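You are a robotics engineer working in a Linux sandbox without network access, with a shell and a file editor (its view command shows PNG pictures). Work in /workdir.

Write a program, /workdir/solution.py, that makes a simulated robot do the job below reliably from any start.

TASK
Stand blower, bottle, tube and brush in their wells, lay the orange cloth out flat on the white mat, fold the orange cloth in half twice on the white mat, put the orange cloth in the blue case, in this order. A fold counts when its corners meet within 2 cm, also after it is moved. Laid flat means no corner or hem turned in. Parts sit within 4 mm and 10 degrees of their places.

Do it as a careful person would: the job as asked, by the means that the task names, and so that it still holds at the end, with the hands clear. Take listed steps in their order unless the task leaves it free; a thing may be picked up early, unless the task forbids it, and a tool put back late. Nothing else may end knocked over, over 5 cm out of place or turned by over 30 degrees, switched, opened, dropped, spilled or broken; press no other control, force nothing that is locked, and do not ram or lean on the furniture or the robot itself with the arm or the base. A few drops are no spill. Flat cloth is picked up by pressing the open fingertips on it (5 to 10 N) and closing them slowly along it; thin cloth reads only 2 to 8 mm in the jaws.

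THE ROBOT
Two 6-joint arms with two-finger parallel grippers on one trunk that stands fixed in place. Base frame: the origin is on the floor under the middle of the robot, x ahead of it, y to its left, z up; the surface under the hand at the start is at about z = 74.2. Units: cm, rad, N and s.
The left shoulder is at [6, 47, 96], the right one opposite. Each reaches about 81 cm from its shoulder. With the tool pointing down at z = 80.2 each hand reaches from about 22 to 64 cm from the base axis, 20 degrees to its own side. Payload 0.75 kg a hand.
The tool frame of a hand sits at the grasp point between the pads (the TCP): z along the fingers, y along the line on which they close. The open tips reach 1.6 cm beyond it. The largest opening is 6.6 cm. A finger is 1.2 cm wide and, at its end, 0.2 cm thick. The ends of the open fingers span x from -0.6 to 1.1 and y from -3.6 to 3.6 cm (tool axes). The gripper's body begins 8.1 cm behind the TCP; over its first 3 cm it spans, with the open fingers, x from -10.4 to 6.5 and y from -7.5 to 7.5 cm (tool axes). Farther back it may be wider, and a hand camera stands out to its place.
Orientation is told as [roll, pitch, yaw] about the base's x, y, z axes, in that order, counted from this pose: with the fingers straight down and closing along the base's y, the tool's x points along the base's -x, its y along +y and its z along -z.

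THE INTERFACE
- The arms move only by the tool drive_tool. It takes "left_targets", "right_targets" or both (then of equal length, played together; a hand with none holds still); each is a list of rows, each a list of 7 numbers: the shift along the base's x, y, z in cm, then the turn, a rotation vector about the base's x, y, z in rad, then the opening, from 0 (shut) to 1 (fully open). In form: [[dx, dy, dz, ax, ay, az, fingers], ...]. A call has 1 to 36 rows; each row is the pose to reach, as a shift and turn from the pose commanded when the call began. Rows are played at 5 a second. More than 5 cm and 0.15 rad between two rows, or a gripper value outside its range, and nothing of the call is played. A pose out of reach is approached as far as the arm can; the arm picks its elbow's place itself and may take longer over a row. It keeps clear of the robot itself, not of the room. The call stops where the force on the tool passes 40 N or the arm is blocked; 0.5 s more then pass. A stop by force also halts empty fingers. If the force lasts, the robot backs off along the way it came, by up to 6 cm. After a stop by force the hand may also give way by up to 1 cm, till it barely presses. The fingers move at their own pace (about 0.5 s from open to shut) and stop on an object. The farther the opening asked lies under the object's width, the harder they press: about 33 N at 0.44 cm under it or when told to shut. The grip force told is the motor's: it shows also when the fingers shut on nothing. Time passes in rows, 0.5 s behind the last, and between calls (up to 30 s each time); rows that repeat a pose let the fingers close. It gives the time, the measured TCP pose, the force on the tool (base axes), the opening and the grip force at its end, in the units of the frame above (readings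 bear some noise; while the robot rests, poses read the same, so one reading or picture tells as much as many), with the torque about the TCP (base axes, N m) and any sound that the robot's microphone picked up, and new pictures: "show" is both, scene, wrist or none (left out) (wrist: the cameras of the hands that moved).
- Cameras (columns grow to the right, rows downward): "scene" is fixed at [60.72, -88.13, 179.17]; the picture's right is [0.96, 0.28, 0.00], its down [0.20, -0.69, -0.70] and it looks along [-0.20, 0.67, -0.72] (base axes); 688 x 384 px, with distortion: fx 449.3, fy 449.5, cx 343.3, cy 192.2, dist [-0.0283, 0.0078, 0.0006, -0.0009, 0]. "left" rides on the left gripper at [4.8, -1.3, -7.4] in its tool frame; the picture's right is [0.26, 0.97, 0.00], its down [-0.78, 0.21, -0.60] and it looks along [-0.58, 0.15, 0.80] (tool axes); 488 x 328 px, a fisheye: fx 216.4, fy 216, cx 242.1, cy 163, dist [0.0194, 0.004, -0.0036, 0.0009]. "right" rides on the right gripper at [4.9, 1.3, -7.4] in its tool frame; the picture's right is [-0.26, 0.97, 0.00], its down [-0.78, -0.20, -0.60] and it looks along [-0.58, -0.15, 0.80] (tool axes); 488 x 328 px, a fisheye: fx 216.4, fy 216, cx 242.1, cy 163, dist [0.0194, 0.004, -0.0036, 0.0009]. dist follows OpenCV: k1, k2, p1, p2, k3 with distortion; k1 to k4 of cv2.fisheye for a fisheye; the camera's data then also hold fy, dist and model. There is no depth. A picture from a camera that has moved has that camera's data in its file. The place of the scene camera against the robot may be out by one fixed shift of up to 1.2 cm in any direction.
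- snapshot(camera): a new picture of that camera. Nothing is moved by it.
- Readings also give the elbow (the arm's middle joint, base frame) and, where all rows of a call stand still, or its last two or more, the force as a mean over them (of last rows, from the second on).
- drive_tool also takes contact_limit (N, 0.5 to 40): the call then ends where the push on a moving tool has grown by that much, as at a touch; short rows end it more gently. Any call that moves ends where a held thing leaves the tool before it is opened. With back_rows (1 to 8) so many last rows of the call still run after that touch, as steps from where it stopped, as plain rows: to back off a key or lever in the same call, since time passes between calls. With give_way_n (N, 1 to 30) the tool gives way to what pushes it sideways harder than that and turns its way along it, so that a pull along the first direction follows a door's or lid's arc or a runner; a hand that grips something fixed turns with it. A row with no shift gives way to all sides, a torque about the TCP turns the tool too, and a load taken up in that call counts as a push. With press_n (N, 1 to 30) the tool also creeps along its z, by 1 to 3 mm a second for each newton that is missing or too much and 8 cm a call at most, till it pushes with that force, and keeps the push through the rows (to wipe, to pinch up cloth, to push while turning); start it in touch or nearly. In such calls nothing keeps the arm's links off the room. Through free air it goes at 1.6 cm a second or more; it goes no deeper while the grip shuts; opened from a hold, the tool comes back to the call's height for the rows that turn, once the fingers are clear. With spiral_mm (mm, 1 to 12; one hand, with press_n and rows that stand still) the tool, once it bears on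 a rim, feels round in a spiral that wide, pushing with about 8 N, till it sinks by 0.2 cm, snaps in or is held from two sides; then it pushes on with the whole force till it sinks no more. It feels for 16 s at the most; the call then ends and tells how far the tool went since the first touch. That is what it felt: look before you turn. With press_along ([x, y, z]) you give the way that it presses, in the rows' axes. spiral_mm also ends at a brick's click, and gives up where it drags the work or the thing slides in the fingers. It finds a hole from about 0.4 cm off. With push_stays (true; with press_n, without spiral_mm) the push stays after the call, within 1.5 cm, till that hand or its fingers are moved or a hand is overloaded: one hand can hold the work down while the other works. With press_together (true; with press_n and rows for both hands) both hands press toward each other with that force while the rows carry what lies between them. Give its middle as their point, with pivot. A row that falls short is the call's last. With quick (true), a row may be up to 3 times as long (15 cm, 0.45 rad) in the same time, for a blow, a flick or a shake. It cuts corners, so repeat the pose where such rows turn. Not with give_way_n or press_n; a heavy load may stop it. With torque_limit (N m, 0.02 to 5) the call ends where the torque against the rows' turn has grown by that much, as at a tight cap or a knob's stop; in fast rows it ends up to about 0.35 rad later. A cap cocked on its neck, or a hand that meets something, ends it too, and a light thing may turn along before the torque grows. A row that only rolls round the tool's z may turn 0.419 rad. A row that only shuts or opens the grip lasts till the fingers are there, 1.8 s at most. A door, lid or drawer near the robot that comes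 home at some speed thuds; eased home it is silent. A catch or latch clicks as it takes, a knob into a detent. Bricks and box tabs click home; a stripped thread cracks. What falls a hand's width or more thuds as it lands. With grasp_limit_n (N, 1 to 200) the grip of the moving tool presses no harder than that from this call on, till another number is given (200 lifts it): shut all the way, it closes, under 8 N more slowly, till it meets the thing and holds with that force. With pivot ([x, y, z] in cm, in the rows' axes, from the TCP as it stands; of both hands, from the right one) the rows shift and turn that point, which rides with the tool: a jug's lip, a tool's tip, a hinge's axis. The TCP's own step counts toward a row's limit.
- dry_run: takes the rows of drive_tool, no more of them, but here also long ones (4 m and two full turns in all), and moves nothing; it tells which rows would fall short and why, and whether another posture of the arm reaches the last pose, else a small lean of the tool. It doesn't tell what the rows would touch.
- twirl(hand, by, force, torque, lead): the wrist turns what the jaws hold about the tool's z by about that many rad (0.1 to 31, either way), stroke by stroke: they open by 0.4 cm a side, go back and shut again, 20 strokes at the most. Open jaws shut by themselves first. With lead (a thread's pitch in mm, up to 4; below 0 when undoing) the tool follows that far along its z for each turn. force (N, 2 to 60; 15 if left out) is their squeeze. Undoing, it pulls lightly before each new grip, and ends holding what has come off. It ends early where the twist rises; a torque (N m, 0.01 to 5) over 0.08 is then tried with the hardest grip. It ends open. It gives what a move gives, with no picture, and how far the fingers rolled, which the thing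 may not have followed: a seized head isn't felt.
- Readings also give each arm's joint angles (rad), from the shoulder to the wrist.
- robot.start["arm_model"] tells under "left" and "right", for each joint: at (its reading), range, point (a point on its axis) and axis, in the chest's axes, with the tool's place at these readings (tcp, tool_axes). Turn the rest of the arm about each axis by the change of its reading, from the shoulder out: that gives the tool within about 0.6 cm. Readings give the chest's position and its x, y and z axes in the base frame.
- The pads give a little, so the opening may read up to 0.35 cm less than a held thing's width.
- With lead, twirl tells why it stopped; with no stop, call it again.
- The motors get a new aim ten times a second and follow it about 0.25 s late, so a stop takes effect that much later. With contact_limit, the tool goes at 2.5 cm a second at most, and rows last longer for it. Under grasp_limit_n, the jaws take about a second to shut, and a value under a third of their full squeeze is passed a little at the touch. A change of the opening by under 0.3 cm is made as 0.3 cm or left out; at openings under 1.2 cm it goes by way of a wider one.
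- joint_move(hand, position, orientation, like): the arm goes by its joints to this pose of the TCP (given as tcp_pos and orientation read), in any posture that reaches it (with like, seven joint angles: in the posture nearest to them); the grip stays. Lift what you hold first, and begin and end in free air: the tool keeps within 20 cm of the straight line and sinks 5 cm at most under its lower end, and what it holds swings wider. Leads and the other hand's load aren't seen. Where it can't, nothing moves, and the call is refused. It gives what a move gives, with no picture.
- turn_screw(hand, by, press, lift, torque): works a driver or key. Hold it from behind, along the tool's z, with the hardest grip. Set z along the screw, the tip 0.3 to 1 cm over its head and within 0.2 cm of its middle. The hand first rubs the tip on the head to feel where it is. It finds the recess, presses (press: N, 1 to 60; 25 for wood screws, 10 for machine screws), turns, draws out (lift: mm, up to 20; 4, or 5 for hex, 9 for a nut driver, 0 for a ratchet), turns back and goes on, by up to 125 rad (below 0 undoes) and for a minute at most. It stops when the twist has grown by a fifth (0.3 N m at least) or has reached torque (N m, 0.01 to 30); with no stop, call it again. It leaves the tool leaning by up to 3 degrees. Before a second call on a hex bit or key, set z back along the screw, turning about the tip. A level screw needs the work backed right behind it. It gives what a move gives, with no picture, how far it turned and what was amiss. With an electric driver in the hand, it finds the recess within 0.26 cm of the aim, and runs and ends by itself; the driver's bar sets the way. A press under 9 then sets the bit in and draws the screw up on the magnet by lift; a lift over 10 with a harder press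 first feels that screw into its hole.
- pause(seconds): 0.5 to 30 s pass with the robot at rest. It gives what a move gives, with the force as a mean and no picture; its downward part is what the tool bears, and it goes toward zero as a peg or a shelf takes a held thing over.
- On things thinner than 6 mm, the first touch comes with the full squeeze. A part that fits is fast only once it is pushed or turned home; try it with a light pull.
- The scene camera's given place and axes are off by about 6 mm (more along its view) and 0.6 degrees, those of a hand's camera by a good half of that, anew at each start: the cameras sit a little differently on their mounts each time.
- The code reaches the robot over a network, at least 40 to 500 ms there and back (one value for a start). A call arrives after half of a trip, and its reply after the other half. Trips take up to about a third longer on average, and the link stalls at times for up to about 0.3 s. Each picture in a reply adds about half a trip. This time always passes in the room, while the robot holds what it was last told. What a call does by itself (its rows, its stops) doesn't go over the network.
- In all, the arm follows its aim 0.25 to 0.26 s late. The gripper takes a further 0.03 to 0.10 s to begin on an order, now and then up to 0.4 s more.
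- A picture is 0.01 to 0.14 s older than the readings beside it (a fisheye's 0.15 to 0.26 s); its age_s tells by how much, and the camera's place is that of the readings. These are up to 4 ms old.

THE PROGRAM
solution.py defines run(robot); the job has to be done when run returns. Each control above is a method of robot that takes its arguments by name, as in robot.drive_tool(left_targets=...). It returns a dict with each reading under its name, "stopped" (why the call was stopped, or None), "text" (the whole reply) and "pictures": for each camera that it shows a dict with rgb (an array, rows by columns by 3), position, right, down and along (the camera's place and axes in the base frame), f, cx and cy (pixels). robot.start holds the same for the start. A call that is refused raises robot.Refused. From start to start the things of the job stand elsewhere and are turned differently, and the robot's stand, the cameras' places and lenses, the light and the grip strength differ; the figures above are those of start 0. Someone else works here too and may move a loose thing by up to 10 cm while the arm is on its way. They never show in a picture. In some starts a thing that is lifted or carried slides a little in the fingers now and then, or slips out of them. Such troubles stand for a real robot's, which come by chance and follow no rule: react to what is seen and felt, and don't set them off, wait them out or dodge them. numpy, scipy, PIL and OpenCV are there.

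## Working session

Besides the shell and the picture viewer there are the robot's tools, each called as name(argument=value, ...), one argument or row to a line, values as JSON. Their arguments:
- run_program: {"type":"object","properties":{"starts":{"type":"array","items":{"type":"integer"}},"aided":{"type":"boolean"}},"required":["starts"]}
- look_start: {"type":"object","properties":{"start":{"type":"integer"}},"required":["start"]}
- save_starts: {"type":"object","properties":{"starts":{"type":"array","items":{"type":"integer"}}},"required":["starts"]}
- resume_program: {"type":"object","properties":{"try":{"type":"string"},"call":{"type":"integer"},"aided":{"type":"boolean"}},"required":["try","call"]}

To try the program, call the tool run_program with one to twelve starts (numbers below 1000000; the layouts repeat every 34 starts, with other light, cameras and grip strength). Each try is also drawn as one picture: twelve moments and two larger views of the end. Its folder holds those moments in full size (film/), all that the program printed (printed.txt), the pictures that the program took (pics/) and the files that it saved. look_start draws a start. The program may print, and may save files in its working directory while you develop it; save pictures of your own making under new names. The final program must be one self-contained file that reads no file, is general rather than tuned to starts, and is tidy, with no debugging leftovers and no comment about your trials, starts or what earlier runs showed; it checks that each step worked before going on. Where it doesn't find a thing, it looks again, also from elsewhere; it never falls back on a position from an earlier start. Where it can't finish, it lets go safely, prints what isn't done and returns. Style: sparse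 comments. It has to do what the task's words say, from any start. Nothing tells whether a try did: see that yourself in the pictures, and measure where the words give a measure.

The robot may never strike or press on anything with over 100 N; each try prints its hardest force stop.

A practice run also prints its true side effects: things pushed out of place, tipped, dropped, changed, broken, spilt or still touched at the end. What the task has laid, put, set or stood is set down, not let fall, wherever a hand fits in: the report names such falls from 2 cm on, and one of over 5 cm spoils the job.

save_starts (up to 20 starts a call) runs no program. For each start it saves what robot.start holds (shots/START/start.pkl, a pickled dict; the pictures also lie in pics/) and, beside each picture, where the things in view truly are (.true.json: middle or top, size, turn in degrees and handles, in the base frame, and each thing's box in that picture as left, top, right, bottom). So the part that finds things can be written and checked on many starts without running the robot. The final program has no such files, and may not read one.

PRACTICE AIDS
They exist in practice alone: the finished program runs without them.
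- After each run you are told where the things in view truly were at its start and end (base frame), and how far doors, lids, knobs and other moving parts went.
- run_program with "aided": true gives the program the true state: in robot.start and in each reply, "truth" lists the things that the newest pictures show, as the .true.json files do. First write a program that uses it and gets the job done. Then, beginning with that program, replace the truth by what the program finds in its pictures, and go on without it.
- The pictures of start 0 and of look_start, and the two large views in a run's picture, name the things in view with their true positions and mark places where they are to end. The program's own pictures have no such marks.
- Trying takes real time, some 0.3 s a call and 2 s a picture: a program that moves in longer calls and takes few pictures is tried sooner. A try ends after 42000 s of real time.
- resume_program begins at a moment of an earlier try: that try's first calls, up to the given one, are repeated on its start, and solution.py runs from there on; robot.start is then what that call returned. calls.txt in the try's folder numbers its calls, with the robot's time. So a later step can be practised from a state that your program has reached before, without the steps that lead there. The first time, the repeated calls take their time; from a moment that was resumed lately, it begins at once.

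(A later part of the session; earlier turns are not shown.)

run_program(
  starts=[128,154,132,133,134,135,136,137,138,139,145,147],
  aided=true,
)

```text
start 128: the program ran to its end; ended at 1571 s after 891 calls; force stops 0; side effects: none; picture: runs/267_start128/film.png
truly, at the start (base frame, cm): black air blower middle [63.9, 45.2, 79.4], turned 1.0 degrees; white spray bottle middle [54.2, 36.0, 79.1], turned -166.0 degrees; yellow swab tube middle [51.0, 46.7, 78.2], turned 150.0 degrees; red keyboard brush middle [50.8, 26.0, 78.6], turned -107.0 degrees; orange cloth middle [29.3, 31.8, 76.4], its own corners [[25.7, 28.6, 74.1], [34.0, 22.0, 74.1], [25.8, 28.8, 79.3], [30.3, 43.9, 74.1]], 20% lying open; white mat top [43.5, 1.0, 74.2], turned -90.0 degrees; blue case top [37.0, -32.5, 74.4], turned -90.0 degrees; blue case middle [40.2, -32.5, 75.5], turned -90.0 degrees
truly, at the end (base frame, cm): black air blower middle [51.5, -24.5, 79.8], turned -93.0 degrees; white spray bottle middle [51.7, -30.7, 79.5], turned 130.0 degrees; yellow swab tube middle [51.6, -36.3, 78.6], turned 89.0 degrees; red keyboard brush middle [51.6, -41.2, 79.0], turned -142.0 degrees; orange cloth middle [37.9, -33.0, 74.9], its own corners [[32.2, -26.1, 76.1], [32.0, -24.8, 74.5], [31.8, -25.1, 75.3], [31.5, -26.4, 75.1]], 26% lying open; white mat top [43.5, 1.0, 74.2], turned -90.0 degrees; blue case top [37.0, -32.5, 74.4], turned -90.0 degrees; blue case middle [40.3, -32.5, 75.5], turned -90.0 degrees
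CHECKPOINT packed t 421.3

start 154: the program ran to its end; ended at 1857 s after 982 calls; force stops 0; side effects: none; picture: runs/267_start154/film.png
truly, at the start (base frame, cm): black air blower middle [43.0, 38.0, 79.4], turned 105.0 degrees; white spray bottle middle [55.1, 36.9, 79.1], turned 38.0 degrees; yellow swab tube middle [45.3, 46.8, 78.2], turned 92.0 degrees; red keyboard brush middle [37.6, 35.6, 78.6], turned -68.0 degrees; orange cloth middle [25.6, 47.8, 76.0], its own corners [[22.5, 44.9, 74.1], [29.2, 38.8, 74.1], [20.9, 43.3, 77.3], [30.2, 59.5, 74.1]], 21% lying open; white mat top [38.5, 11.0, 74.2], turned -90.0 degrees; blue case top [32.0, -22.5, 74.4], turned -90.0 degrees; blue case middle [35.3, -22.5, 75.5], turned -90.0 degrees
truly, at the end (base frame, cm): black air blower middle [46.5, -14.7, 79.8], turned 39.0 degrees; white spray bottle middle [46.7, -20.8, 79.5], turned -26.0 degrees; yellow swab tube middle [46.5, -26.3, 78.6], turned 28.0 degrees; red keyboard brush middle [46.6, -31.3, 79.0], turned -91.0 degrees; orange cloth middle [32.9, -21.8, 74.8], its own corners [[27.1, -13.6, 74.5], [26.1, -14.4, 74.8], [27.4, -13.4, 74.6], [26.7, -15.0, 75.5]], 26% lying open; white mat top [38.5, 11.0, 74.2], turned -90.0 degrees; blue case top [32.0, -22.5, 74.4], turned -90.0 degrees; blue case middle [35.3, -22.5, 75.5], turned -90.0 degrees; silver upright middle [28.5, -70.0, 77.0], turned -90.0 degrees; black cross rail middle [41.0, -70.0, 79.1], turned 0.0 degrees
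CHECKPOINT packed t 450.5

start 132: the program ran to its end; ended at 861 s after 517 calls; force stops 0; side effects: none; picture: runs/267_start132/film.png
truly, at the start (base frame, cm): black air blower middle [57.8, 47.4, 79.4], turned 59.0 degrees; white spray bottle middle [45.1, 31.1, 79.1], turned -135.0 degrees; yellow swab tube middle [51.7, 34.8, 78.2], turned -82.0 degrees; red keyboard brush middle [63.3, 28.8, 78.6], turned -62.0 degrees; orange cloth middle [30.6, 44.4, 76.1], its own corners [[25.4, 44.1, 74.1], [30.2, 36.8, 74.1], [26.4, 40.7, 80.4], [38.3, 56.7, 74.2]], 25% lying open; white mat top [43.5, 6.0, 74.2], turned -90.0 degrees; blue case top [37.0, -27.5, 74.4], turned -90.0 degrees; blue case middle [40.2, -27.5, 75.5], turned -90.0 degrees
truly, at the end (base frame, cm): black air blower middle [51.5, -19.6, 79.8], turned -35.0 degrees; white spray bottle middle [51.7, -25.7, 79.5], turned 175.0 degrees; yellow swab tube middle [51.7, -31.2, 78.6], turned -127.0 degrees; red keyboard brush middle [51.7, -36.1, 79.0], turned -82.0 degrees; orange cloth middle [37.3, -27.7, 74.8], its own corners [[31.3, -20.2, 74.5], [30.9, -20.1, 74.7], [31.1, -19.8, 74.8], [31.1, -20.3, 75.1]], 26% lying open; white mat top [43.5, 6.0, 74.2], turned -90.0 degrees; blue case top [37.0, -27.5, 74.4], turned -90.0 degrees; blue case middle [40.3, -27.5, 75.5], turned -90.0 degrees
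CHECKPOINT packed t 395.4

start 133: the program ran to its end; ended at 1715 s after 878 calls; force stops 0; side effects: none; picture: runs/267_start133/film.png
truly, at the start (base frame, cm): black air blower middle [50.7, 31.8, 79.4], turned 7.0 degrees; white spray bottle middle [54.6, 53.8, 79.1], turned -2.0 degrees; yellow swab tube middle [59.7, 26.1, 78.2], turned 82.0 degrees; red keyboard brush middle [71.0, 20.2, 78.6], turned -90.0 degrees; orange cloth middle [35.1, 38.5, 76.4], its own corners [[30.6, 36.7, 74.1], [35.1, 29.3, 74.1], [28.9, 36.7, 77.5], [41.8, 48.0, 74.2]], 19% lying open; white mat top [48.5, 1.0, 74.2], turned -90.0 degrees; blue case top [42.0, -32.5, 74.4], turned -90.0 degrees; blue case middle [45.3, -32.5, 75.5], turned -90.0 degrees
truly, at the end (base frame, cm): black air blower middle [56.5, -24.6, 79.8], turned -63.0 degrees; white spray bottle middle [56.5, -30.7, 79.5], turned -143.0 degrees; yellow swab tube middle [56.5, -36.3, 78.6], turned 47.0 degrees; red keyboard brush middle [56.6, -41.1, 79.0], turned -118.0 degrees; orange cloth middle [41.8, -33.5, 74.9], its own corners [[36.0, -25.8, 75.8], [35.6, -26.5, 74.5], [35.4, -26.2, 74.6], [36.0, -25.0, 74.6]], 26% lying open; white mat top [48.5, 1.0, 74.2], turned -90.0 degrees; blue case top [42.0, -32.5, 74.4], turned -90.0 degrees; blue case middle [45.2, -32.5, 75.5], turned -90.0 degrees
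CHECKPOINT packed t 450.5

start 134: the program ran to its end; ended at 1506 s after 702 calls; force stops 0; side effects: none; picture: runs/267_start134/film.png
truly, at the start (base frame, cm): black air blower middle [55.4, 37.1, 79.4], turned 66.0 degrees; white spray bottle middle [66.6, 42.2, 79.1], turned -79.0 degrees; yellow swab tube middle [70.1, 29.3, 78.2], turned 67.0 degrees; red keyboard brush middle [45.9, 33.3, 78.6], turned -52.0 degrees; orange cloth middle [32.9, 42.7, 76.5], its own corners [[29.8, 40.7, 74.1], [38.2, 36.6, 74.1], [28.9, 36.9, 81.1], [32.4, 56.7, 74.5]], 20% lying open; white mat top [43.5, 6.0, 74.2], turned -90.0 degrees; blue case top [37.0, -27.5, 74.4], turned -90.0 degrees; blue case middle [40.2, -27.5, 75.5], turned -90.0 degrees
truly, at the end (base frame, cm): black air blower middle [51.6, -19.6, 79.8], turned -14.0 degrees; white spray bottle middle [51.7, -25.7, 79.5], turned -138.0 degrees; yellow swab tube middle [51.7, -31.3, 78.6], turned 15.0 degrees; red keyboard brush middle [51.7, -36.2, 79.0], turned -84.0 degrees; orange cloth middle [37.8, -27.4, 74.9], its own corners [[31.8, -19.6, 74.7], [31.6, -19.7, 74.8], [31.8, -19.9, 75.1], [31.9, -19.9, 74.5]], 26% lying open; white mat top [43.5, 6.0, 74.2], turned -90.0 degrees; blue case top [37.0, -27.5, 74.4], turned -90.0 degrees; blue case middle [40.2, -27.5, 75.5], turned -90.0 degrees; silver upright middle [33.5, -75.0, 77.0], turned -90.0 degrees
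CHECKPOINT packed t 523.2

start 135: the program ran to its end; ended at 1069 s after 547 calls; force stops 0; side effects: none; picture: runs/267_start135/film.png
truly, at the start (base frame, cm): black air blower middle [55.9, 31.4, 79.4], turned 17.0 degrees; white spray bottle middle [69.7, 35.7, 79.1], turned 179.0 degrees; yellow swab tube middle [54.7, 46.3, 78.2], turned 165.0 degrees; red keyboard brush middle [61.4, 25.0, 78.6], turned -115.0 degrees; orange cloth middle [35.3, 40.3, 76.3], its own corners [[30.4, 38.9, 74.1], [37.4, 32.3, 74.1], [28.7, 37.2, 76.5], [40.1, 49.3, 74.1]], 20% lying open; white mat top [48.5, 1.0, 74.2], turned -90.0 degrees; blue case top [42.0, -32.5, 74.4], turned -90.0 degrees; blue case middle [45.2, -32.5, 75.5], turned -90.0 degrees
truly, at the end (base frame, cm): black air blower middle [56.7, -24.5, 79.8], turned -63.0 degrees; white spray bottle middle [56.7, -30.6, 79.5], turned 134.0 degrees; yellow swab tube middle [56.5, -36.1, 78.6], turned 108.0 degrees; red keyboard brush middle [56.6, -41.3, 79.0], turned -117.0 degrees; orange cloth middle [42.9, -31.7, 74.8], its own corners [[36.7, -24.9, 75.7], [37.1, -23.8, 74.5], [37.0, -23.6, 74.7], [36.6, -24.5, 74.6]], 27% lying open; white mat top [48.5, 1.0, 74.2], turned -90.0 degrees; blue case top [42.0, -32.5, 74.4], turned -90.0 degrees; blue case middle [45.2, -32.5, 75.5], turned -90.0 degrees
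CHECKPOINT packed t 469.8

start 136: the program ran to its end; ended at 1181 s after 545 calls; force stops 0; side effects: none; picture: runs/267_start136/film.png
truly, at the start (base frame, cm): black air blower middle [65.6, 45.7, 79.4], turned 156.0 degrees; white spray bottle middle [43.7, 34.6, 79.1], turned 158.0 degrees; yellow swab tube middle [55.5, 31.4, 78.2], turned -164.0 degrees; red keyboard brush middle [66.5, 27.3, 78.6], turned -63.0 degrees; orange cloth middle [32.6, 43.6, 76.3], its own corners [[28.3, 41.3, 74.1], [35.9, 35.0, 74.1], [29.0, 40.6, 77.2], [35.3, 56.1, 74.1]], 22% lying open; white mat top [43.5, 6.0, 74.2], turned -90.0 degrees; blue case top [37.0, -27.5, 74.4], turned -90.0 degrees; blue case middle [40.2, -27.5, 75.5], turned -90.0 degrees
truly, at the end (base frame, cm): black air blower middle [51.6, -19.5, 79.8], turned 72.0 degrees; white spray bottle middle [51.6, -25.7, 79.5], turned 103.0 degrees; yellow swab tube middle [51.5, -31.1, 78.6], turned 153.0 degrees; red keyboard brush middle [51.6, -36.3, 79.0], turned -66.0 degrees; orange cloth middle [37.8, -27.6, 74.8], its own corners [[32.3, -19.2, 74.7], [32.1, -19.5, 74.5], [32.6, -19.7, 75.0], [32.9, -19.3, 74.8]], 26% lying open; white mat top [43.5, 6.0, 74.2], turned -90.0 degrees; blue case top [37.0, -27.5, 74.4], turned -90.0 degrees; blue case middle [40.2, -27.5, 75.5], turned -90.0 degrees
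CHECKPOINT packed t 523.1

start 137: the program ran to its end; ended at 1015 s after 587 calls; force stops 0; side effects: none; picture: runs/267_start137/film.png
truly, at the start (base frame, cm): black air blower middle [44.8, 33.2, 79.4], turned -48.0 degrees; white spray bottle middle [61.9, 18.7, 79.1], turned 99.0 degrees; yellow swab tube middle [59.5, 29.5, 78.2], turned -56.0 degrees; red keyboard brush middle [47.5, 23.5, 78.6], turned -104.0 degrees; orange cloth middle [27.5, 35.3, 76.0], its own corners [[22.1, 35.2, 74.1], [24.6, 24.2, 75.1], [25.8, 30.3, 82.1], [35.5, 47.2, 74.1]], 26% lying open; white mat top [38.5, 1.0, 74.2], turned -90.0 degrees; blue case top [32.0, -32.5, 74.4], turned -90.0 degrees; blue case middle [35.2, -32.5, 75.5], turned -90.0 degrees
truly, at the end (base frame, cm): black air blower middle [46.5, -24.6, 79.8], turned -122.0 degrees; white spray bottle middle [46.6, -30.7, 79.5], turned 27.0 degrees; yellow swab tube middle [46.7, -36.3, 78.6], turned -109.0 degrees; red keyboard brush middle [46.7, -41.3, 79.0], turned -121.0 degrees; orange cloth middle [32.6, -32.9, 74.9], its own corners [[26.5, -25.1, 75.8], [26.8, -25.4, 74.5], [26.8, -25.0, 74.8], [25.9, -25.4, 75.0]], 26% lying open; white mat top [38.5, 1.0, 74.2], turned -90.0 degrees; blue case top [32.0, -32.5, 74.4], turned -90.0 degrees; blue case middle [35.2, -32.5, 75.5], turned -90.0 degrees
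CHECKPOINT packed t 420.4

start 138: the program ran to its end; ended at 1083 s after 631 calls; force stops 0; side effects: none; picture: runs/267_start138/film.png
truly, at the start (base frame, cm): black air blower middle [49.0, 38.4, 79.4], turned 19.0 degrees; white spray bottle middle [58.1, 30.5, 79.1], turned -9.0 degrees; yellow swab tube middle [67.8, 41.5, 78.2], turned 89.0 degrees; red keyboard brush middle [53.5, 25.6, 78.6], turned -78.0 degrees; orange cloth middle [36.6, 37.8, 76.1], its own corners [[31.3, 38.4, 74.1], [38.5, 34.3, 74.1], [30.5, 37.4, 77.1], [36.3, 51.3, 74.2]], 24% lying open; white mat top [48.5, 1.0, 74.2], turned -90.0 degrees; blue case top [42.0, -32.5, 74.4], turned -90.0 degrees; blue case middle [45.2, -32.5, 75.5], turned -90.0 degrees
truly, at the end (base frame, cm): black air blower middle [56.5, -24.5, 79.8], turned -64.0 degrees; white spray bottle middle [56.5, -30.7, 79.5], turned -90.0 degrees; yellow swab tube middle [56.6, -36.3, 78.6], turned 47.0 degrees; red keyboard brush middle [56.5, -41.2, 79.0], turned -74.0 degrees; orange cloth middle [42.4, -32.6, 74.8], its own corners [[36.4, -25.2, 74.7], [36.5, -25.1, 75.8], [35.9, -25.2, 75.6], [36.4, -25.1, 74.5]], 26% lying open; white mat top [48.5, 1.0, 74.2], turned -90.0 degrees; blue case top [42.0, -32.5, 74.4], turned -90.0 degrees; blue case middle [45.2, -32.5, 75.5], turned -90.0 degrees
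CHECKPOINT packed t 464.0

start 139: the program ran to its end; ended at 1834 s after 964 calls; force stops 0; side effects: none; picture: runs/267_start139/film.png
truly, at the start (base frame, cm): black air blower middle [65.7, 27.0, 79.4], turned -166.0 degrees; white spray bottle middle [56.9, 35.1, 79.1], turned 154.0 degrees; yellow swab tube middle [44.6, 55.5, 78.2], turned 93.0 degrees; red keyboard brush middle [54.5, 29.1, 78.6], turned -87.0 degrees; orange cloth middle [31.4, 35.8, 75.7], its own corners [[27.6, 35.3, 74.1], [34.2, 29.2, 74.1], [34.2, 30.2, 76.7], [34.9, 48.3, 74.2]], 24% lying open; white mat top [43.5, 6.0, 74.2], turned -90.0 degrees; blue case top [37.0, -27.5, 74.4], turned -90.0 degrees; blue case middle [40.2, -27.5, 75.5], turned -90.0 degrees
truly, at the end (base frame, cm): black air blower middle [51.7, -19.3, 79.8], turned 55.0 degrees; white spray bottle middle [51.6, -25.8, 79.5], turned 95.0 degrees; yellow swab tube middle [51.6, -31.2, 78.6], turned 28.0 degrees; red keyboard brush middle [51.7, -36.1, 79.0], turned -142.0 degrees; orange cloth middle [37.6, -27.6, 74.9], its own corners [[31.3, -20.1, 74.7], [32.2, -20.0, 76.3], [32.0, -19.4, 75.4], [31.6, -20.7, 75.6]], 26% lying open; white mat top [43.5, 6.0, 74.2], turned -90.0 degrees; blue case top [37.0, -27.5, 74.4], turned -90.0 degrees; blue case middle [40.2, -27.5, 75.5], turned -90.0 degrees; silver upright middle [33.5, -75.0, 77.0], turned -90.0 degrees
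CHECKPOINT packed t 588.2

start 145: the program ran to its end; ended at 1946 s after 1054 calls; force stops 0; side effects: none; picture: runs/267_start145/film.png
truly, at the start (base frame, cm): black air blower middle [73.4, 34.9, 79.4], turned -119.0 degrees; white spray bottle middle [65.8, 33.4, 79.1], turned -158.0 degrees; yellow swab tube middle [54.4, 34.2, 78.2], turned 53.0 degrees; red keyboard brush middle [60.9, 26.7, 78.6], turned -108.0 degrees; orange cloth middle [39.5, 37.3, 75.9], its own corners [[36.7, 34.4, 74.1], [45.0, 31.1, 74.1], [37.3, 32.0, 74.7], [36.1, 50.3, 74.2]], 21% lying open; white mat top [53.5, 1.0, 74.2], turned -90.0 degrees; blue case top [47.0, -32.5, 74.4], turned -90.0 degrees; blue case middle [50.2, -32.5, 75.5], turned -90.0 degrees
truly, at the end (base frame, cm): black air blower middle [61.5, -24.6, 79.8], turned 171.0 degrees; white spray bottle middle [61.6, -30.6, 79.5], turned 178.0 degrees; yellow swab tube middle [61.7, -36.2, 78.6], turned 7.0 degrees; red keyboard brush middle [61.7, -41.3, 79.0], turned -126.0 degrees; orange cloth middle [50.5, -0.1, 74.4], its own corners [[64.8, -13.5, 75.3], [36.1, -14.3, 74.3], [36.8, 14.6, 75.0], [64.7, 13.5, 75.4]], 96% lying open; white mat top [53.5, 1.0, 74.2], turned -90.0 degrees; blue case top [47.0, -32.5, 74.4], turned -90.0 degrees; blue case middle [50.2, -32.5, 75.5], turned -90.0 degrees
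CHECKPOINT packed t 475.3
FAILED the cloth does not come right

start 147: the program ran to its end; ended at 2577 s after 1269 calls; force stops 1, the hardest at 48 N; side effects: none; picture: runs/267_start147/film.png
truly, at the start (base frame, cm): black air blower middle [50.8, 37.4, 79.4], turned 82.0 degrees; white spray bottle middle [41.2, 37.7, 79.1], turned -117.0 degrees; yellow swab tube middle [63.8, 16.2, 78.2], turned 152.0 degrees; red keyboard brush middle [37.5, 31.1, 78.6], turned -117.0 degrees; orange cloth middle [25.6, 38.3, 76.0], its own corners [[20.0, 36.7, 74.2], [24.9, 27.9, 74.1], [21.6, 40.1, 76.6], [26.2, 51.6, 74.1]], 22% lying open; white mat top [38.5, 6.0, 74.2], turned -90.0 degrees; blue case top [32.0, -27.5, 74.4], turned -90.0 degrees; blue case middle [35.2, -27.5, 75.5], turned -90.0 degrees
truly, at the end (base frame, cm): black air blower middle [46.7, -19.4, 79.8], turned -163.0 degrees; white spray bottle middle [46.7, -25.5, 79.5], turned 163.0 degrees; yellow swab tube middle [46.8, -31.2, 78.6], turned 78.0 degrees; red keyboard brush middle [46.8, -36.1, 79.0], turned -139.0 degrees; orange cloth middle [32.1, -29.3, 75.0], its own corners [[25.8, -21.7, 75.9], [26.5, -22.3, 74.5], [26.3, -21.4, 74.7], [25.2, -22.3, 74.5]], 26% lying open; white mat top [38.5, 6.0, 74.2], turned -90.0 degrees; blue case top [32.1, -27.4, 74.4], turned -90.0 degrees; blue case middle [35.4, -27.4, 75.5], turned -90.0 degrees; silver upright middle [28.5, -75.0, 77.0], turned -90.0 degrees
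CHECKPOINT packed t 655.6
```

```bash
cd /workdir && cp -r src src_bak20 && python3 steps.py 267; python3 f2log.py 267; grep -h RISE runs/267*/log.txt
```

```text
267_start128 [STOP 266 stopped in row 3 (right hand): ] 0:166/.2S 1:465/.56S 2:545/.64S 3:556/.65S 4:516/.61S 5:576/.68S 6:834/.97m 7:833/.96m 8:846/.97 F1 9:417/.51 Cr 10:430/.52 slide 11:428/.51 F2=3.3 12:220/.27 slide 13:218/.26 ST=1.8 14:234/.26S 15:144/.19S 16:325/.39S 17:371/.45S 18:759/.88m 19:785/.92 square_up 20:834/.96m 21:827/.95m 22:818/.95m 23:830/.96m 24:841/.97 F1 25:412/.5 Cr 26:423/.51 slide 27:420/.51 F2=1.9 28:213/.26 slide 29:213/.26 ST=2.1 [DONE 1571.1 [891]]
267_start132 [STOP 252 stopped in row 3 (right hand): ] 0:202/.25S 1:383/.47S 2:489/.57S 3:787/.93 square_up 4:853/.98m 5:849/.98m 6:852/.99 F1 7:415/.5 Cr 8:421/.52 slide 9:422/.51 F2=1.1 10:217/.26 slide 11:217/.26 ST=0.6 [DONE 860.7 [517]]
267_start133 0:165/.19S 1:338/.41S 2:329/.4S 3:525/.63S 4:447/.55S 5:749/.88S 6:808/.94 square_up 7:857/.99m 8:855/.0m 9:851/.99 F1 10:409/.5 Cr 11:420/.5 slide 12:424/.49 F2=2.1 13:221/.27S 14:183/.23S 15:334/.42S!not come 16:333/.42S 17:480/.58S 18:720/.85S 19:765/.89m 20:815/.96m 21:818/.96m 22:811/.94 square_up 23:833/.97m 24:835/.98 F1 25:410/.5 Cr 26:422/.51 slide 27:424/.5 F2=3.0 28:217/.27 slide 29:217/.26 ST=1.6 [DONE 1715.3 [878]]
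RISE [0.07 0.69 0.57 0.16] true [0.3 1.3 0.9 0.1] dent [0.49 0.19 0.66 0.23]
RISE [0.02 0.64 0.66 0.29] true [1.1 0.9 1.1 0.6] dent [0.62 0.03 0.05 0.25]
RISE [0.17 0.22 0.81 0.31] true [0.2 0.4 1.2 0.5] dent [0.41 0.82 0.01 0.06]
RISE [0.11 0.42 0.5  0.23] true [0.1 0.5 0.1 0.1] dent [0.45 0.26 0.41 0.09]
RISE [0.25 0.56 0.64 0.13] true [0.3 0.7 2.  0.1] dent [0.4  0.49 1.02 0.06]
RISE [0.08 0.88 0.37 0.65] true [0.1 1.2 0.1 1.2] dent [0.35 0.38 0.55 0.41]
RISE [0.03 0.43 0.9  0.44] true [0.3 0.1 1.4 0.1] dent [0.3  0.48 0.52 0.25]
RISE [1.01 0.41 0.33 0.06] true [1.4 0.2 0.4 0.1] dent [0.77 0.43 0.51 0.36]
RISE [0.   0.77 0.69 0.09] true [0.6 0.1 1.1 0.1] dent [0.73 0.32 0.37 0.35]
RISE [0.04 0.64 1.24 0.29] true [0.1 0.9 2.  0.2] dent [0.15 0.22 0.72 0.13]
RISE [0.33 0.97 0.3  0.48] true [0.5 0.1 0.1 0.1] dent [0.19 0.56 0.58 0.48]
RISE [0.46 0.55 0.48 0.45] true [0.1 0.7 0.1 0.1] dent [0.6  0.35 0.46 0.2 ]
RISE [0.27 0.41 0.37 0.14] true [0.1 0.1 0.5 0.1] dent [ 0.58  0.65 -0.06  0.66]
RISE [0.1  0.63 0.67 0.17] true [0.2 0.8 1.  0.1] dent [ 0.42  0.73 -0.1   0.18]
RISE [0.2  0.31 0.42 1.04] true [0.2 0.5 0.1 1.3] dent [0.23 0.19 0.24 1.  ]
RISE [0.45 1.31 0.66 0.  ] true [0.1 1.  1.  0.3] dent [0.71 0.8  0.81 0.48]
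RISE [0.48 1.15 0.67 0.01] true [0.8 1.  0.4 0.1] dent [0.53 0.61 0.11 0.53]
RISE [0.   0.83 1.17 0.05] true [0.3 1.2 1.6 0.1] dent [0.63 0.66 0.63 0.1 ]
RISE [0.   0.54 0.75 0.38] true [0.1 0.6 1.  1. ] dent [0.26 0.25 0.15 0.58]
RISE [0.   0.34 0.46 0.21] true [1.2 0.1 1.2 0.3] dent [0.7  0.59 0.69 0.07]
RISE [0.   0.82 0.44 0.36] true [0.3 0.1 0.1 0.1] dent [ 0.58  0.69 -0.05  0.33]
RISE [0.   0.57 1.01 0.54] true [0.4 0.3 0.1 0.1] dent [0.44 0.4  0.29 0.63]Traceback (most recent call last):
  File "/workdir/steps.py", line 8, in <module>
    elif l.startswith('LOST'): out[-1]+='!'+re.sub(r'.*(slipped|not come|reach|where it|stayed).*',r'\1',l.strip())[:8]
                               ~~~^^^^
IndexError: list index out of range
Traceback (most recent call last):
  File "/workdir/f2log.py", line 9, in <module>
    out=f"{d[-3:]} {re.search(r'CALL .(\d+)',L[i-2])[1]} flat z{f[o,2]} half n{(h[o[1]]-h[o[0]]).round(1)} f{(h[o[3]]-h[o[2]]).round(1)}"
                                                                ~^^^^^
IndexError: too many indices for array: array is 1-dimensional, but 2 were indexed
```

```bash
cd /workdir && for d in runs/267*; do echo == $d; grep -E "FOLDED|STOWED|LOST|STOP|NEAR items" $d/log.txt | sed -E 's/ R \(.*//' | cut -c1-170; done
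```

```text
== runs/267_start128
STOP 266 stopped in row 3 (right hand): it sank and bears again, or is held from two sides; the commanded pose is now the measured one
  FOLDED   0:(9.8 10.7 0.1) 1:(9.9 11.2 0.4) 2:(9.9 12.0 2.1) 3:(8.5 11.5 3.0) max 3.3 [3.5, 3.5]
  STOWED   0:(-12.1 -27.5 0.3) 1:(-12.5 -27.2 0.4) 2:(-13.3 -26.5 0.3) 3:(-13.0 -27.1 1.8) max 1.8 [0.0, 2.97]
  FOLDED   0:(8.6 11.1 1.8) 1:(9.3 11.6 0.1) 2:(9.0 12.0 0.6) 3:(8.3 11.8 0.7) max 1.9 [3.5, 3.46]
  STOWED   0:(-11.3 -27.1 1.9) 1:(-11.5 -25.8 0.3) 2:(-11.7 -26.1 1.1) 3:(-12.0 -27.4 0.9) max 2.1 [0.0, 3.01]
== runs/267_start132
STOP 252 stopped in row 3 (right hand): it sank and bears again, or is held from two sides; the commanded pose is now the measured one
NEAR items 1.86 spread_once lay lift_off move
  FOLDED   0:(9.2 7.0 0.1) 1:(8.8 7.5 0.1) 2:(9.6 7.4 0.2) 3:(8.8 7.0 0.8) max 1.1 [3.44, 3.47]
  STOWED   0:(-12.2 -26.2 0.3) 1:(-12.6 -26.1 0.5) 2:(-12.4 -25.8 0.6) 3:(-12.4 -26.3 0.9) max 0.6 [0.0, 3.05]
== runs/267_start133
  FOLDED   0:(5.1 11.2 0.9) 1:(3.1 11.2 0.2) 2:(3.6 10.9 0.1) 3:(4.3 10.8 1.3) max 2.1 [3.52, 3.45]
LOST Lost('the cloth did not come between the fingers') 
  FOLDED   0:(6.0 10.3 1.5) 1:(4.4 9.2 0.1) 2:(6.0 10.9 0.2) 3:(7.2 10.4 0.1) max 3.0 [3.45, 3.45]
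  STOWED   0:(-12.5 -26.8 1.6) 1:(-12.9 -27.5 0.3) 2:(-13.1 -27.2 0.4) 3:(-12.5 -26.0 0.4) max 1.6 [0.0, 3.04]
== runs/267_start134
LOST the tube is not where it was 352.7
LOST OutOfReach('the left hand cannot reach [40. -6. 77.]') quick") else 1)
NEAR items 1.91 spread_once lay lift_off move
NEAR items 1.65 spread_once lay lift_off move
  FOLDED   0:(7.8 6.9 0.2) 1:(7.8 7.2 0.3) 2:(7.6 6.6 0.6) 3:(7.7 6.6 0.1) max 0.7 [3.5, 3.49]
  STOWED   0:(-11.7 -25.6 0.5) 1:(-11.9 -25.7 0.6) 2:(-11.7 -25.9 0.9) 3:(-11.6 -25.9 0.3) max 0.6 [0.0, 3.01]
== runs/267_start135
STOP 252 stopped in row 3 (right hand): it sank and bears again, or is held from two sides; the commanded pose is now the measured one
  FOLDED   0:(2.1 12.5 1.9) 1:(3.0 12.6 0.1) 2:(3.3 12.8 0.3) 3:(1.9 12.9 0.3) max 2.0 [3.5, 3.47]
  STOWED   0:(-11.8 -25.9 1.5) 1:(-11.4 -24.8 0.3) 2:(-11.5 -24.6 0.5) 3:(-11.9 -25.5 0.4) max 1.7 [0.0, 3.04]
== runs/267_start136
STOP 252 stopped in row 3 (right hand): it sank and bears again, or is held from two sides; the commanded pose is now the measured one
NEAR items 1.48 spread_once lay lift_off move
  FOLDED   0:(9.0 6.5 0.3) 1:(8.8 6.7 0.1) 2:(8.6 6.3 0.7) 3:(8.9 5.9 0.4) max 0.9 [3.45, 3.45]
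  STOWED   0:(-11.2 -25.2 0.5) 1:(-11.4 -25.5 0.3) 2:(-10.9 -25.7 0.8) 3:(-10.6 -25.3 0.6) max 0.9 [0.0, 3.0]
== runs/267_start137
STOP 252 stopped in row 3 (right hand): it sank and bears again, or is held from two sides; the commanded pose is now the measured one
  FOLDED   0:(12.6 12.5 1.5) 1:(11.3 10.8 0.1) 2:(12.6 12.6 0.3) 3:(11.9 13.5 0.5) max 2.8 [3.53, 3.5]
  STOWED   0:(-12.0 -26.1 1.6) 1:(-11.7 -26.4 0.3) 2:(-11.7 -26.0 0.6) 3:(-12.6 -26.4 0.8) max 1.4 [0.0, 3.01]
== runs/267_start138
STOP 108 stopped in row 6 (left hand): the held thing left the tool; the commanded pose is now the measured one
LOST the bottle is not in the hand 169.2
LOST the tube is not where it was 311.9
STOP 222 stopped in row 3 (right hand): it sank and bears again, or is held from two sides; the commanded pose is now the measured one
STOP 277 stopped in row 3 (right hand): it sank and bears again, or is held from two sides; the commanded pose is now the measured one
  FOLDED   0:(2.8 11.6 0.2) 1:(3.0 11.3 1.9) 2:(2.4 12.0 1.6) 3:(3.0 11.5 0.1) max 1.8 [3.46, 3.46]
  STOWED   0:(-12.1 -26.2 0.5) 1:(-12.0 -26.1 1.6) 2:(-12.6 -26.2 1.4) 3:(-12.1 -26.1 0.3) max 1.3 [0.0, 2.99]
== runs/267_start139
LOST OutOfReach('the right hand cannot reach [56.  5. 77.]') uick") else 1)
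LOST Lost('the cloth did not come between the fingers') 
NEAR items 1.5 spread_once lay lift_off move
LOST Lost('the cloth did not come between the fingers') 
  FOLDED   0:(8.4 6.8 0.4) 1:(8.1 5.9 2.6) 2:(9.0 6.6 1.8) 3:(7.5 6.3 1.2) max 2.4 [3.53, 3.49]
  STOWED   0:(-12.2 -26.1 0.5) 1:(-11.3 -26.0 2.1) 2:(-11.5 -25.4 1.2) 3:(-11.9 -26.7 1.4) max 1.8 [0.0, 2.96]
== runs/267_start145
NEAR items 1.84 spread_once lay lift_off move
LOST OutOfReach('the right hand cannot reach [63. -3. 76.]') uick") else 1)
NEAR items 1.87 spread_once lay lift_off move
NEAR items 1.84 spread_once lay lift_off move
LOST OutOfReach('the right hand cannot reach [63. -3. 76.]') uick") else 1)
== runs/267_start147
STOP 82 stopped in row 3 (right hand): it sank and bears again, or is held from two sides; the commanded pose is now the measured one
STOP 610 stopped in row 15 (right hand): the force on the tool passed its limit at 48 N (the readings are from after the stop); the commanded pose is now the measured one
  FOLDED   0:(11.3 7.7 0.2) 1:(11.3 7.2 0.9) 2:(12.4 7.2 0.1) 3:(13.4 4.0 0.8) max 4.3 [3.51, 3.46]
  STOWED   0:(-12.7 -26.7 0.3) 1:(-12.4 -26.2 0.9) 2:(-11.3 -24.7 0.3) 3:(-8.4 -24.3 1.4) max 5.0 [0.0, 2.99]
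LOST Lost('the cloth did not come between the fingers') 
NEAR items 1.78 spread_once lay lift_off move
NEAR items 1.59 spread_once lay lift_off move
  FOLDED   0:(12.6 6.0 1.5) 1:(11.5 3.8 0.1) 2:(13.4 5.8 0.6) 3:(11.9 6.6 0.1) max 2.8 [3.49, 3.53]
  STOWED   0:(-12.7 -27.7 1.7) 1:(-12.0 -28.3 0.3) 2:(-12.2 -27.4 0.5) 3:(-13.3 -28.3 0.3) max 1.7 [0.0, 3.01]
== runs/267_start154
STOP 275 stopped in row 14 (left hand): the held thing left the tool; the commanded pose is now the measured one
LOST Lost('the cloth has slipped') 
NEAR items 1.43 spread_once lay lift_off move
NEAR items 1.29 spread_once lay lift_off move
NEAR items 1.6 spread_once lay lift_off move
  FOLDED   0:(11.9 3.8 0.1) 1:(10.5 4.8 0.3) 2:(12.0 3.7 0.2) 3:(10.5 3.9 1.1) max 1.9 [3.54, 3.52]
  STOWED   0:(-11.4 -24.6 0.3) 1:(-12.4 -25.4 0.6) 2:(-11.1 -24.4 0.4) 3:(-11.8 -26.0 1.3) max 2.0 [0.0, 3.01]
```

```bash
cd /workdir && cat steps.py f2log.py hlog.py
```

```text
import sys,glob,re
for d in sorted(sum([glob.glob(f'runs/{a}*') for a in sys.argv[1:]],[])):
    out=[];last=''
    for l in open(d+'/log.txt'):
        if l.startswith('SEEN') and 'area' in l:
            m=re.match(r'SEEN (\d+) \S+ area (\d+) \w+ (?:\(([\d.]+))?',l); last=f"{m[1]}:{m[2]}"+(f"/{m[3][1:]}" if m[3] else '')
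        elif l.startswith('STEP'): out.append(last+{'spread_once':'S','smooth':'m','first_fold':' F1','crease':' Cr','second_fold':' F2','stow':' ST'}.get(l.split()[1],' '+l.split()[1]))
        elif l.startswith('LOST'): out[-1]+='!'+re.sub(r'.*(slipped|not come|reach|where it|stayed).*',r'\1',l.strip())[:8]
        elif re.match(r'  (FOLDED|STOWED)',l): out[-1]+='='+(re.search(r'max ([\d.]+)',l) or '??')[1]
        elif l.startswith(('STOP','DONE','FAILED')): out.append('['+l.strip()[:40]+']')
    print(d[5:],' '.join(out))
import sys,glob,re,numpy as np
for d in sorted(sum([glob.glob(f'runs/{a}*') for a in sys.argv[1:]],[])):
    L=open(d+'/log.txt').read().split('\n')
    for i,l in enumerate(L):
        if l.startswith('STEP second_fold'):
            P=lambda s:np.array([[float(x) for x in m.split()] for m in re.findall(r'\d:\(([^)]*)\)',s)])
            j=max(k for k in range(i) if L[k].startswith('STEP first_fold')) if any(x.startswith('STEP first_fold') for x in L[:i]) else i
            h=P(L[i-1]); f=P(L[j-1]); o=np.lexsort((h[:,2],h[:,0]>0)) # near low, near top, far low, far top
            out=f"{d[-3:]} {re.search(r'CALL .(\d+)',L[i-2])[1]} flat z{f[o,2]} half n{(h[o[1]]-h[o[0]]).round(1)} f{(h[o[3]]-h[o[2]]).round(1)}"
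            for m in L[i+1:]:
                if m.startswith('STEP'): break
                if m.startswith('  HELD'): out+=' held '+' '.join(m.split()[-2:])
                if m.startswith('  FOLDED'): q=P(m); q=q[o[[3,1,0]]]-q[o[2]]; out+=' Q '+''.join(str(x.round(1)) for x in q)+' '+re.search(r'max \S+',m)[0]
                if m.startswith('LOST'): out+=' LOST'
            print(re.sub(r'\[ +','[',re.sub(r' +',' ',out)))
import sys,glob,re,numpy as np
np.set_printoptions(suppress=True,precision=1)
P=lambda s:np.array([[float(x) for x in m.split()] for m in re.findall(r'\d:\(([^)]*)\)',s)])
for d in sorted(sum([glob.glob(f'runs/{a}*') for a in sys.argv[1:]],[])):
    L=open(d+'/log.txt').read().split('\n'); last=''; out=''; order=None
    for i,l in enumerate(L):
        if l.startswith('STEP'):
            if last in('first_fold','crease','turn','slide') and 'true mid' in L[i-1]:
                h=P(L[i-1]); D=np.linalg.norm(h[:,None]-h,axis=2)
                if D.max()>20:
                    if last=='first_fold' or order is None:
                        if out: print(out)
                        out=d[-3:]; k=1 if np.ptp(h[:,1])>20 else 0; order=np.lexsort((h[:,2],h[:,k]>0))
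                    o=order; u=h[o[2]]+h[o[3]]-h[o[0]]-h[o[1]]; u[2]=0; u/=np.linalg.norm(u); R=np.array([u,np.cross([0,0,1],u),[0,0,1]])
                    out+=' | '+last[:2]+' %.1f %.1f %.1f'%tuple(R@(h[o[1]]-h[o[0]]))+' ; %.1f %.1f %.1f'%tuple(R@(h[o[3]]-h[o[2]]))
                    if last=='first_fold' or 'second' in l: out+=' len %.1f %.1f'%(D[o[0],o[2]],D[o[1],o[3]])
            last=l.split()[1]
    if out: print(out)
```

```bash
cd /workdir && sed -i "s/elif l.startswith('LOST'): out/elif l.startswith('LOST') and out: out/; s/elif l.startswith(('STOP','DONE','FAILED')):/elif l.startswith(('STOP','DONE','FAILED')) and 'sank' not in l:/" steps.py && sed -i "s/L=open(d+'\/log.txt').read().split('\\\\n')/L=[l for l in open(d+'\/log.txt').read().split('\\\\n') if not l.startswith(('RISE','NEAR'))]/" f2log.py hlog.py && python3 steps.py 267 | tail -9; python3 f2log.py 267; python3 hlog.py 267
```

```text
267_start134 0:178/.2S!reach 1:391/.48S 2:478/.57S 3:645/.76S 4:649/.78S 5:763/.89S 6:781/.92 square_up 7:835/.98m 8:827/.96m 9:836/.98m 10:813/.96m 11:835/.97 turn_round 12:802/.93 square_up 13:839/.98m 14:855/.99m 15:845/.98m 16:834/.97m 17:835/.97 F1 18:414/.5 Cr 19:424/.51 slide 20:419/.51 F2=0.7 21:218/.26 slide 22:218/.26 ST=0.6 [DONE 1505.9 [702]]
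267_start135 0:168/.2S 1:356/.44S 2:497/.58S 3:815/.96 square_up 4:772/.9S 5:825/.97m 6:837/.98m 7:845/.98 F1 8:412/.52 Cr 9:428/.52 slide 10:425/.5 F2=2.0 11:217/.27 slide 12:216/.27 ST=1.7 [DONE 1069.2 [547]]
267_start136 0:188/.22S 1:400/.48S 2:456/.54S 3:785/.92m 4:814/.95m 5:820/.96m 6:844/.98m 7:840/.97 F1 8:419/.51 Cr 9:423/.51 slide 10:429/.51 F2=0.9 11:217/.27 slide 12:218/.27 ST=0.9 [DONE 1180.4 [545]]
267_start137 0:218/.26S 1:290/.36S 2:682/.8S 3:749/.87S 4:757/.89S 5:801/.94m 6:820/.96m 7:833/.97m 8:823/.96m 9:833/.97 F1 10:416/.5 Cr 11:425/.51 slide 12:425/.51 F2=2.8 13:218/.26 slide 14:217/.26 ST=1.4 [DONE 1014.6 [587]]
267_start138 [STOP 108 stopped in row 6 (left hand): t]!LOST the!where it 0:200/.24S 1:322/.4S 2:826/.96m 3:832/.97 square_up 4:845/.98m 5:846/.99 turn_round 6:809/.95m 7:824/.96m 8:844/.98 square_up 9:851/.0m 10:836/.96 square_up 11:842/.98m 12:837/.97 F1 13:420/.5 Cr 14:423/.5 slide 15:423/.51 F2=1.8 16:217/.26 slide 17:217/.26 ST=1.3 [DONE 1082.7 [631]]
267_start139 0:206/.24S 1:340/.41S 2:474/.56S!reach 3:271/.34S!not come 4:280/.35S 5:584/.68S 6:789/.92m 7:809/.93m 8:824/.96m 9:833/.97m 10:832/.97m 11:824/.96 F1 12:417/.51 Cr 13:421/.5S 14:453/.55S 15:842/.98m 16:827/.97m 17:837/.96 turn_round 18:827/.95m 19:838/.97m 20:836/.97m 21:824/.97m 22:837/.97m 23:825/.96S!not come 24:816/.95m 25:830/.95m 26:846/.98m 27:821/.95 square_up 28:843/.97 F1 29:416/.51 Cr 30:420/.52 slide 31:421/.51 F2=2.4 32:217/.26 slide 33:217/.26 ST=1.8 [DONE 1834.0 [964]]
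267_start145 0:174/.21S 1:301/.38S 2:325/.4S 3:304/.38S 4:314/.38S!reach 5:188/.25S 6:292/.37S 7:384/.47S 8:468/.56S 9:598/.71S 10:808/.95m 11:810/.94m 12:824/.97m 13:818/.94 square_up 14:827/.97m 15:774/.91m 16:815/.95m 17:811/.94 turn_over 18:640/.76S!reach 19:300/.36S 20:323/.41S 21:745/.88S 22:763/.91 square_up 23:823/.97m 24:848/.98m 25:801/.93m 26:827/.95m 27:826/.97 turn_round 28:812/.95 square_up 29:784/.92m 30:808/.94m 31:835/.96m 32:827/.96m 33:831/.96m 34:821/.95 turn_round 35:766/.9S 36:822/.96 square_up 37:837/.97m 38:801/.93m 39:816/.95m 40:830/.98m 41:834/.97m 42:811/.95m 43:826/.96m [FAILED Traceback (most recent call last)]
267_start147 0:186/.22S 1:466/.56S 2:435/.52S 3:623/.73S 4:643/.76S 5:628/.74S 6:775/.91S 7:829/.97m 8:835/.98m 9:837/.98m 10:844/.99 turn_round 11:782/.91m 12:807/.94m 13:815/.95m 14:821/.96m [STOP 610 stopped in row 15 (right hand):] 15:823/.96m 16:830/.96 F1 17:419/.51 Cr 18:421/.51 slide 19:424/.51 F2=4.3 20:217/.27 slide 21:217/.27 ST=5.0 22:243/.27S 23:145/.19S 24:302/.37S!not come 25:306/.38S 26:538/.64S 27:371/.46S 28:402/.48S 29:402/.48S 30:466/.56S 31:650/.76S 32:495/.58S 33:302/.37S 34:366/.44S 35:780/.91m 36:781/.91 square_up 37:827/.96m 38:836/.96 F1 39:409/.5 Cr 40:418/.51 slide 41:416/.5 F2=2.8 42:206/.25 ST=1.7 [DONE 2577.2 [1269]]
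267_start154 0:179/.21S [STOP 275 stopped in row 14 (left hand): ]!slipped 1:171/.21S 2:282/.35S 3:535/.63S 4:691/.81S 5:818/.95m 6:801/.94m 7:821/.96 square_up 8:831/.98m 9:826/.98m 10:783/.91m 11:802/.94m 12:815/.95 turn_round 13:782/.9m 14:799/.93m 15:817/.94m 16:771/.92m 17:769/.9m 18:808/.95m 19:808/.94m 20:790/.93m 21:763/.89 turn_over 22:702/.81S 23:824/.96m 24:806/.95m 25:815/.96m 26:739/.87S 27:806/.94m 28:789/.93m 29:802/.94m 30:804/.95m 31:798/.93m 32:800/.94 square_up 33:835/.98 F1 34:408/.52 Cr 35:415/.5 slide 36:417/.51 F2=1.9 37:213/.26 slide 38:214/.26 ST=2.0 [DONE 1857.1 [982]]
128 486 flat z[1.3 0.3 0.9 0.1] half n[0.2 0.7 0.7] f[0.1 0.6 0.4] held 0.85 0.24 Q [0.1 0.5 0.3][0.1 1.3 2. ][-1.3 0.8 2.9] max 3.3
128 793 flat z[0.9 1.1 1.1 0.6] half n[1.2 0.2 1. ] f[-0.5 0.5 0.6] held 0.86 0.28 Q [-0.3 0.4 0.5][-1. 0.2 0.6][-0.7 -0.5 1.7] max 1.9
132 419 flat z[0.4 0.2 1.2 0.5] half n[-0.3 0.5 0.3] f[-0.4 0.6 0.8] held 0.59 0.25 Q [-0.4 0.5 0. ][0.4 0.4 0.1][-0.4 0. 0.7] max 1.1
133 495 flat z[0.1 0.5 0.1 0.1] half n[-0.3 -0.2 0. ] f[-0.4 0.3 0.1] held 1.06 0.22 Q [-0.5 0.3 0.1][0.7 -0.1 1.2][1.5 0.3 0.8] max 2.1
133 779 flat z[0.7 0.3 2. 0.1] half n[0.5 0.1 0.8] f[1.9 1.7 0.7] held 0.5 0.26 Q [1.6 1.7 0.1][2.8 1.2 0. ][1.6 1.1 1.4] max 3.0
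134 604 flat z[0.1 0.3 1.4 0.1] half n[0.3 0.4 0.5] f[0.2 0.4 0.1] held 0.51 0.26 Q [0.1 0.3 0.1][0.1 0.6 0.2][-0.1 0. 0.5] max 0.7
135 449 flat z[0.2 1.4 0.4 0.1] half n[1.3 0.2 1.4] f[0.2 0.3 0.2] held 1.54 0.28 Q [0.3 0.2 0.2][-1.1 0.3 0.2][-0.9 -0.1 1.8] max 2.0
136 445 flat z[0.1 0.6 1.1 0.1] half n[0.6 -0.2 0.2] f[0.2 0.1 0.7] held 0.77 0.24 Q [0.2 -0.2 0.2][0.1 -0.8 0.3][-0.2 -0.4 0.6] max 0.9
137 489 flat z[0.9 0.1 2. 0.2] half n[0.9 0.5 0. ] f[1.8 1.6 0.3] held 0.92 0.24 Q [1.3 1.8 0.2][0.6 2.7 0.4][1.3 1.7 1.4] max 2.8
138 532 flat z[0.7 0.1 0.1 0.1] half n[1.1 -0.2 0.4] f[-0.2 0.2 0.2] held 0.75 0.26 Q [-0.2 0.1 0.1][0. -0.2 1.8][-0.6 0.5 1.5] max 1.8
139 866 flat z[0.5 0.2 0.1 1.3] half n[-0.3 0.5 0.2] f[-1. -0.5 0.7] held 0.67 0.25 Q [-0.9 -0.5 0.8][0.6 -0.2 1.4][-0.3 -0.9 2.2] max 2.4
147 689 flat z[0.6 0.1 1. 1. ] half n[1.1 0.5 0.2] f[0.6 -3.6 0.9] held 1.49 0.25 Q [1. -3.2 0.7][-1.1 0.5 0.1][-1.1 0. 0.8] max 4.3
147 1184 flat z[0.1 1.2 1.2 0.3] half n[1.7 0.8 1.1] f[2.1 2.1 0.3] held 1.55 0.25 Q [1.9 2. 0.5][0.4 2.8 0. ][1.1 2.2 1.4] max 2.8
154 880 flat z[0.3 0.4 0.1 0.1] half n[-0.3 0.9 0.3] f[-0.7 0.9 0.1] held 1.36 0.23 Q [-1.4 1. 0.2][0.1 -0.1 0.1][-1.4 0.1 1. ] max 1.9
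128 | fi -0.0 0.9 0.7 ; 0.1 0.9 0.4 len 29.3 29.4 | cr 0.2 0.7 0.7 ; 0.1 0.7 0.4 | sl 0.2 0.7 0.7 ; 0.1 0.6 0.4 len 29.1 29.0
128 | fi 1.1 0.3 1.0 ; -0.2 0.8 0.5 len 29.7 28.4 | cr 1.1 0.3 1.0 ; -0.4 0.7 0.6 | sl 1.2 0.2 1.0 ; -0.5 0.5 0.6 len 29.7 28.0
132 | fi -0.3 0.6 0.3 ; -0.5 0.9 0.6 len 29.6 29.4 | cr -0.3 0.6 0.2 ; -0.4 0.6 0.7 | sl -0.3 0.5 0.3 ; -0.4 0.6 0.8 len 29.3 29.2
133 | fi -0.1 -0.3 0.0 ; 0.6 -0.9 0.0 len 29.1 29.8 | cr -0.2 -0.2 0.0 ; 0.3 -0.3 -0.1 | sl -0.3 -0.2 0.0 ; 0.4 -0.3 -0.1 len 28.9 29.6
133 | fi 0.4 0.1 1.0 ; 1.7 2.1 0.7 len 27.8 29.1 | cr 0.5 0.1 0.9 ; 1.6 1.9 0.8 | sl 0.5 0.1 0.8 ; 1.7 1.9 0.7 len 27.7 29.0
134 | fi 0.3 0.5 0.4 ; -0.1 -0.7 0.0 len 29.6 29.2 | cr 0.3 0.4 0.4 ; -0.2 -0.3 -0.1 | sl 0.3 0.4 0.5 ; -0.2 -0.4 -0.1 len 29.5 29.1
135 | fi 1.1 0.2 1.4 ; 0.3 0.5 0.2 len 29.6 28.8 | cr 1.2 0.1 1.4 ; 0.2 0.2 0.2 | sl 1.3 0.2 1.4 ; 0.2 0.3 0.2 len 29.3 28.2
136 | fi 0.6 -0.2 0.3 ; 0.2 0.1 0.6 len 29.5 29.1 | cr 0.5 -0.2 0.2 ; 0.3 0.1 0.6 | sl 0.6 -0.2 0.2 ; 0.2 0.1 0.7 len 29.3 28.9
137 | fi 1.0 0.8 0.0 ; 1.6 1.7 0.3 len 28.4 29.0 | cr 0.9 0.8 0.0 ; 1.7 1.7 0.3 | sl 0.9 0.6 0.0 ; 1.7 1.7 0.3 len 28.2 29.0
138 | fi 1.0 -0.3 0.4 ; -0.1 0.2 0.1 len 29.4 28.3 | cr 1.0 -0.3 0.4 ; -0.3 0.2 0.1 | sl 1.1 -0.2 0.4 ; -0.2 0.2 0.2 len 29.4 28.1
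139 | fi -0.8 0.6 0.4 ; -1.1 0.8 0.3 len 29.7 29.4 | cr -0.7 0.2 0.1 ; -1.2 0.9 0.2
139 | fi -0.4 0.5 0.2 ; -1.2 -0.4 0.8 len 29.6 28.9 | cr -0.4 0.5 0.2 ; -1.0 -0.4 0.8 | sl -0.3 0.5 0.2 ; -1.0 -0.6 0.7 len 29.5 28.9
147 | fi 1.1 0.6 0.2 ; 0.7 -3.7 1.0 len 29.6 29.2 | cr 1.0 0.7 0.2 ; 0.7 -3.7 1.0 | sl 1.0 0.6 0.2 ; 0.9 -3.5 0.9 len 29.3 29.2
147 | fi 1.7 1.1 1.1 ; 2.2 2.2 0.2 len 28.0 28.6 | cr 1.6 0.9 1.1 ; 2.0 2.3 0.2 | sl 1.7 0.8 1.1 ; 2.0 2.2 0.3 len 27.7 28.1
154 | fi -0.3 1.4 0.3 ; -0.8 0.9 0.1 len 29.6 29.1 | cr -0.4 0.9 0.3 ; -0.8 0.9 0.1 | sl -0.3 0.9 0.3 ; -0.7 0.9 0.1 len 29.4 29.0
```

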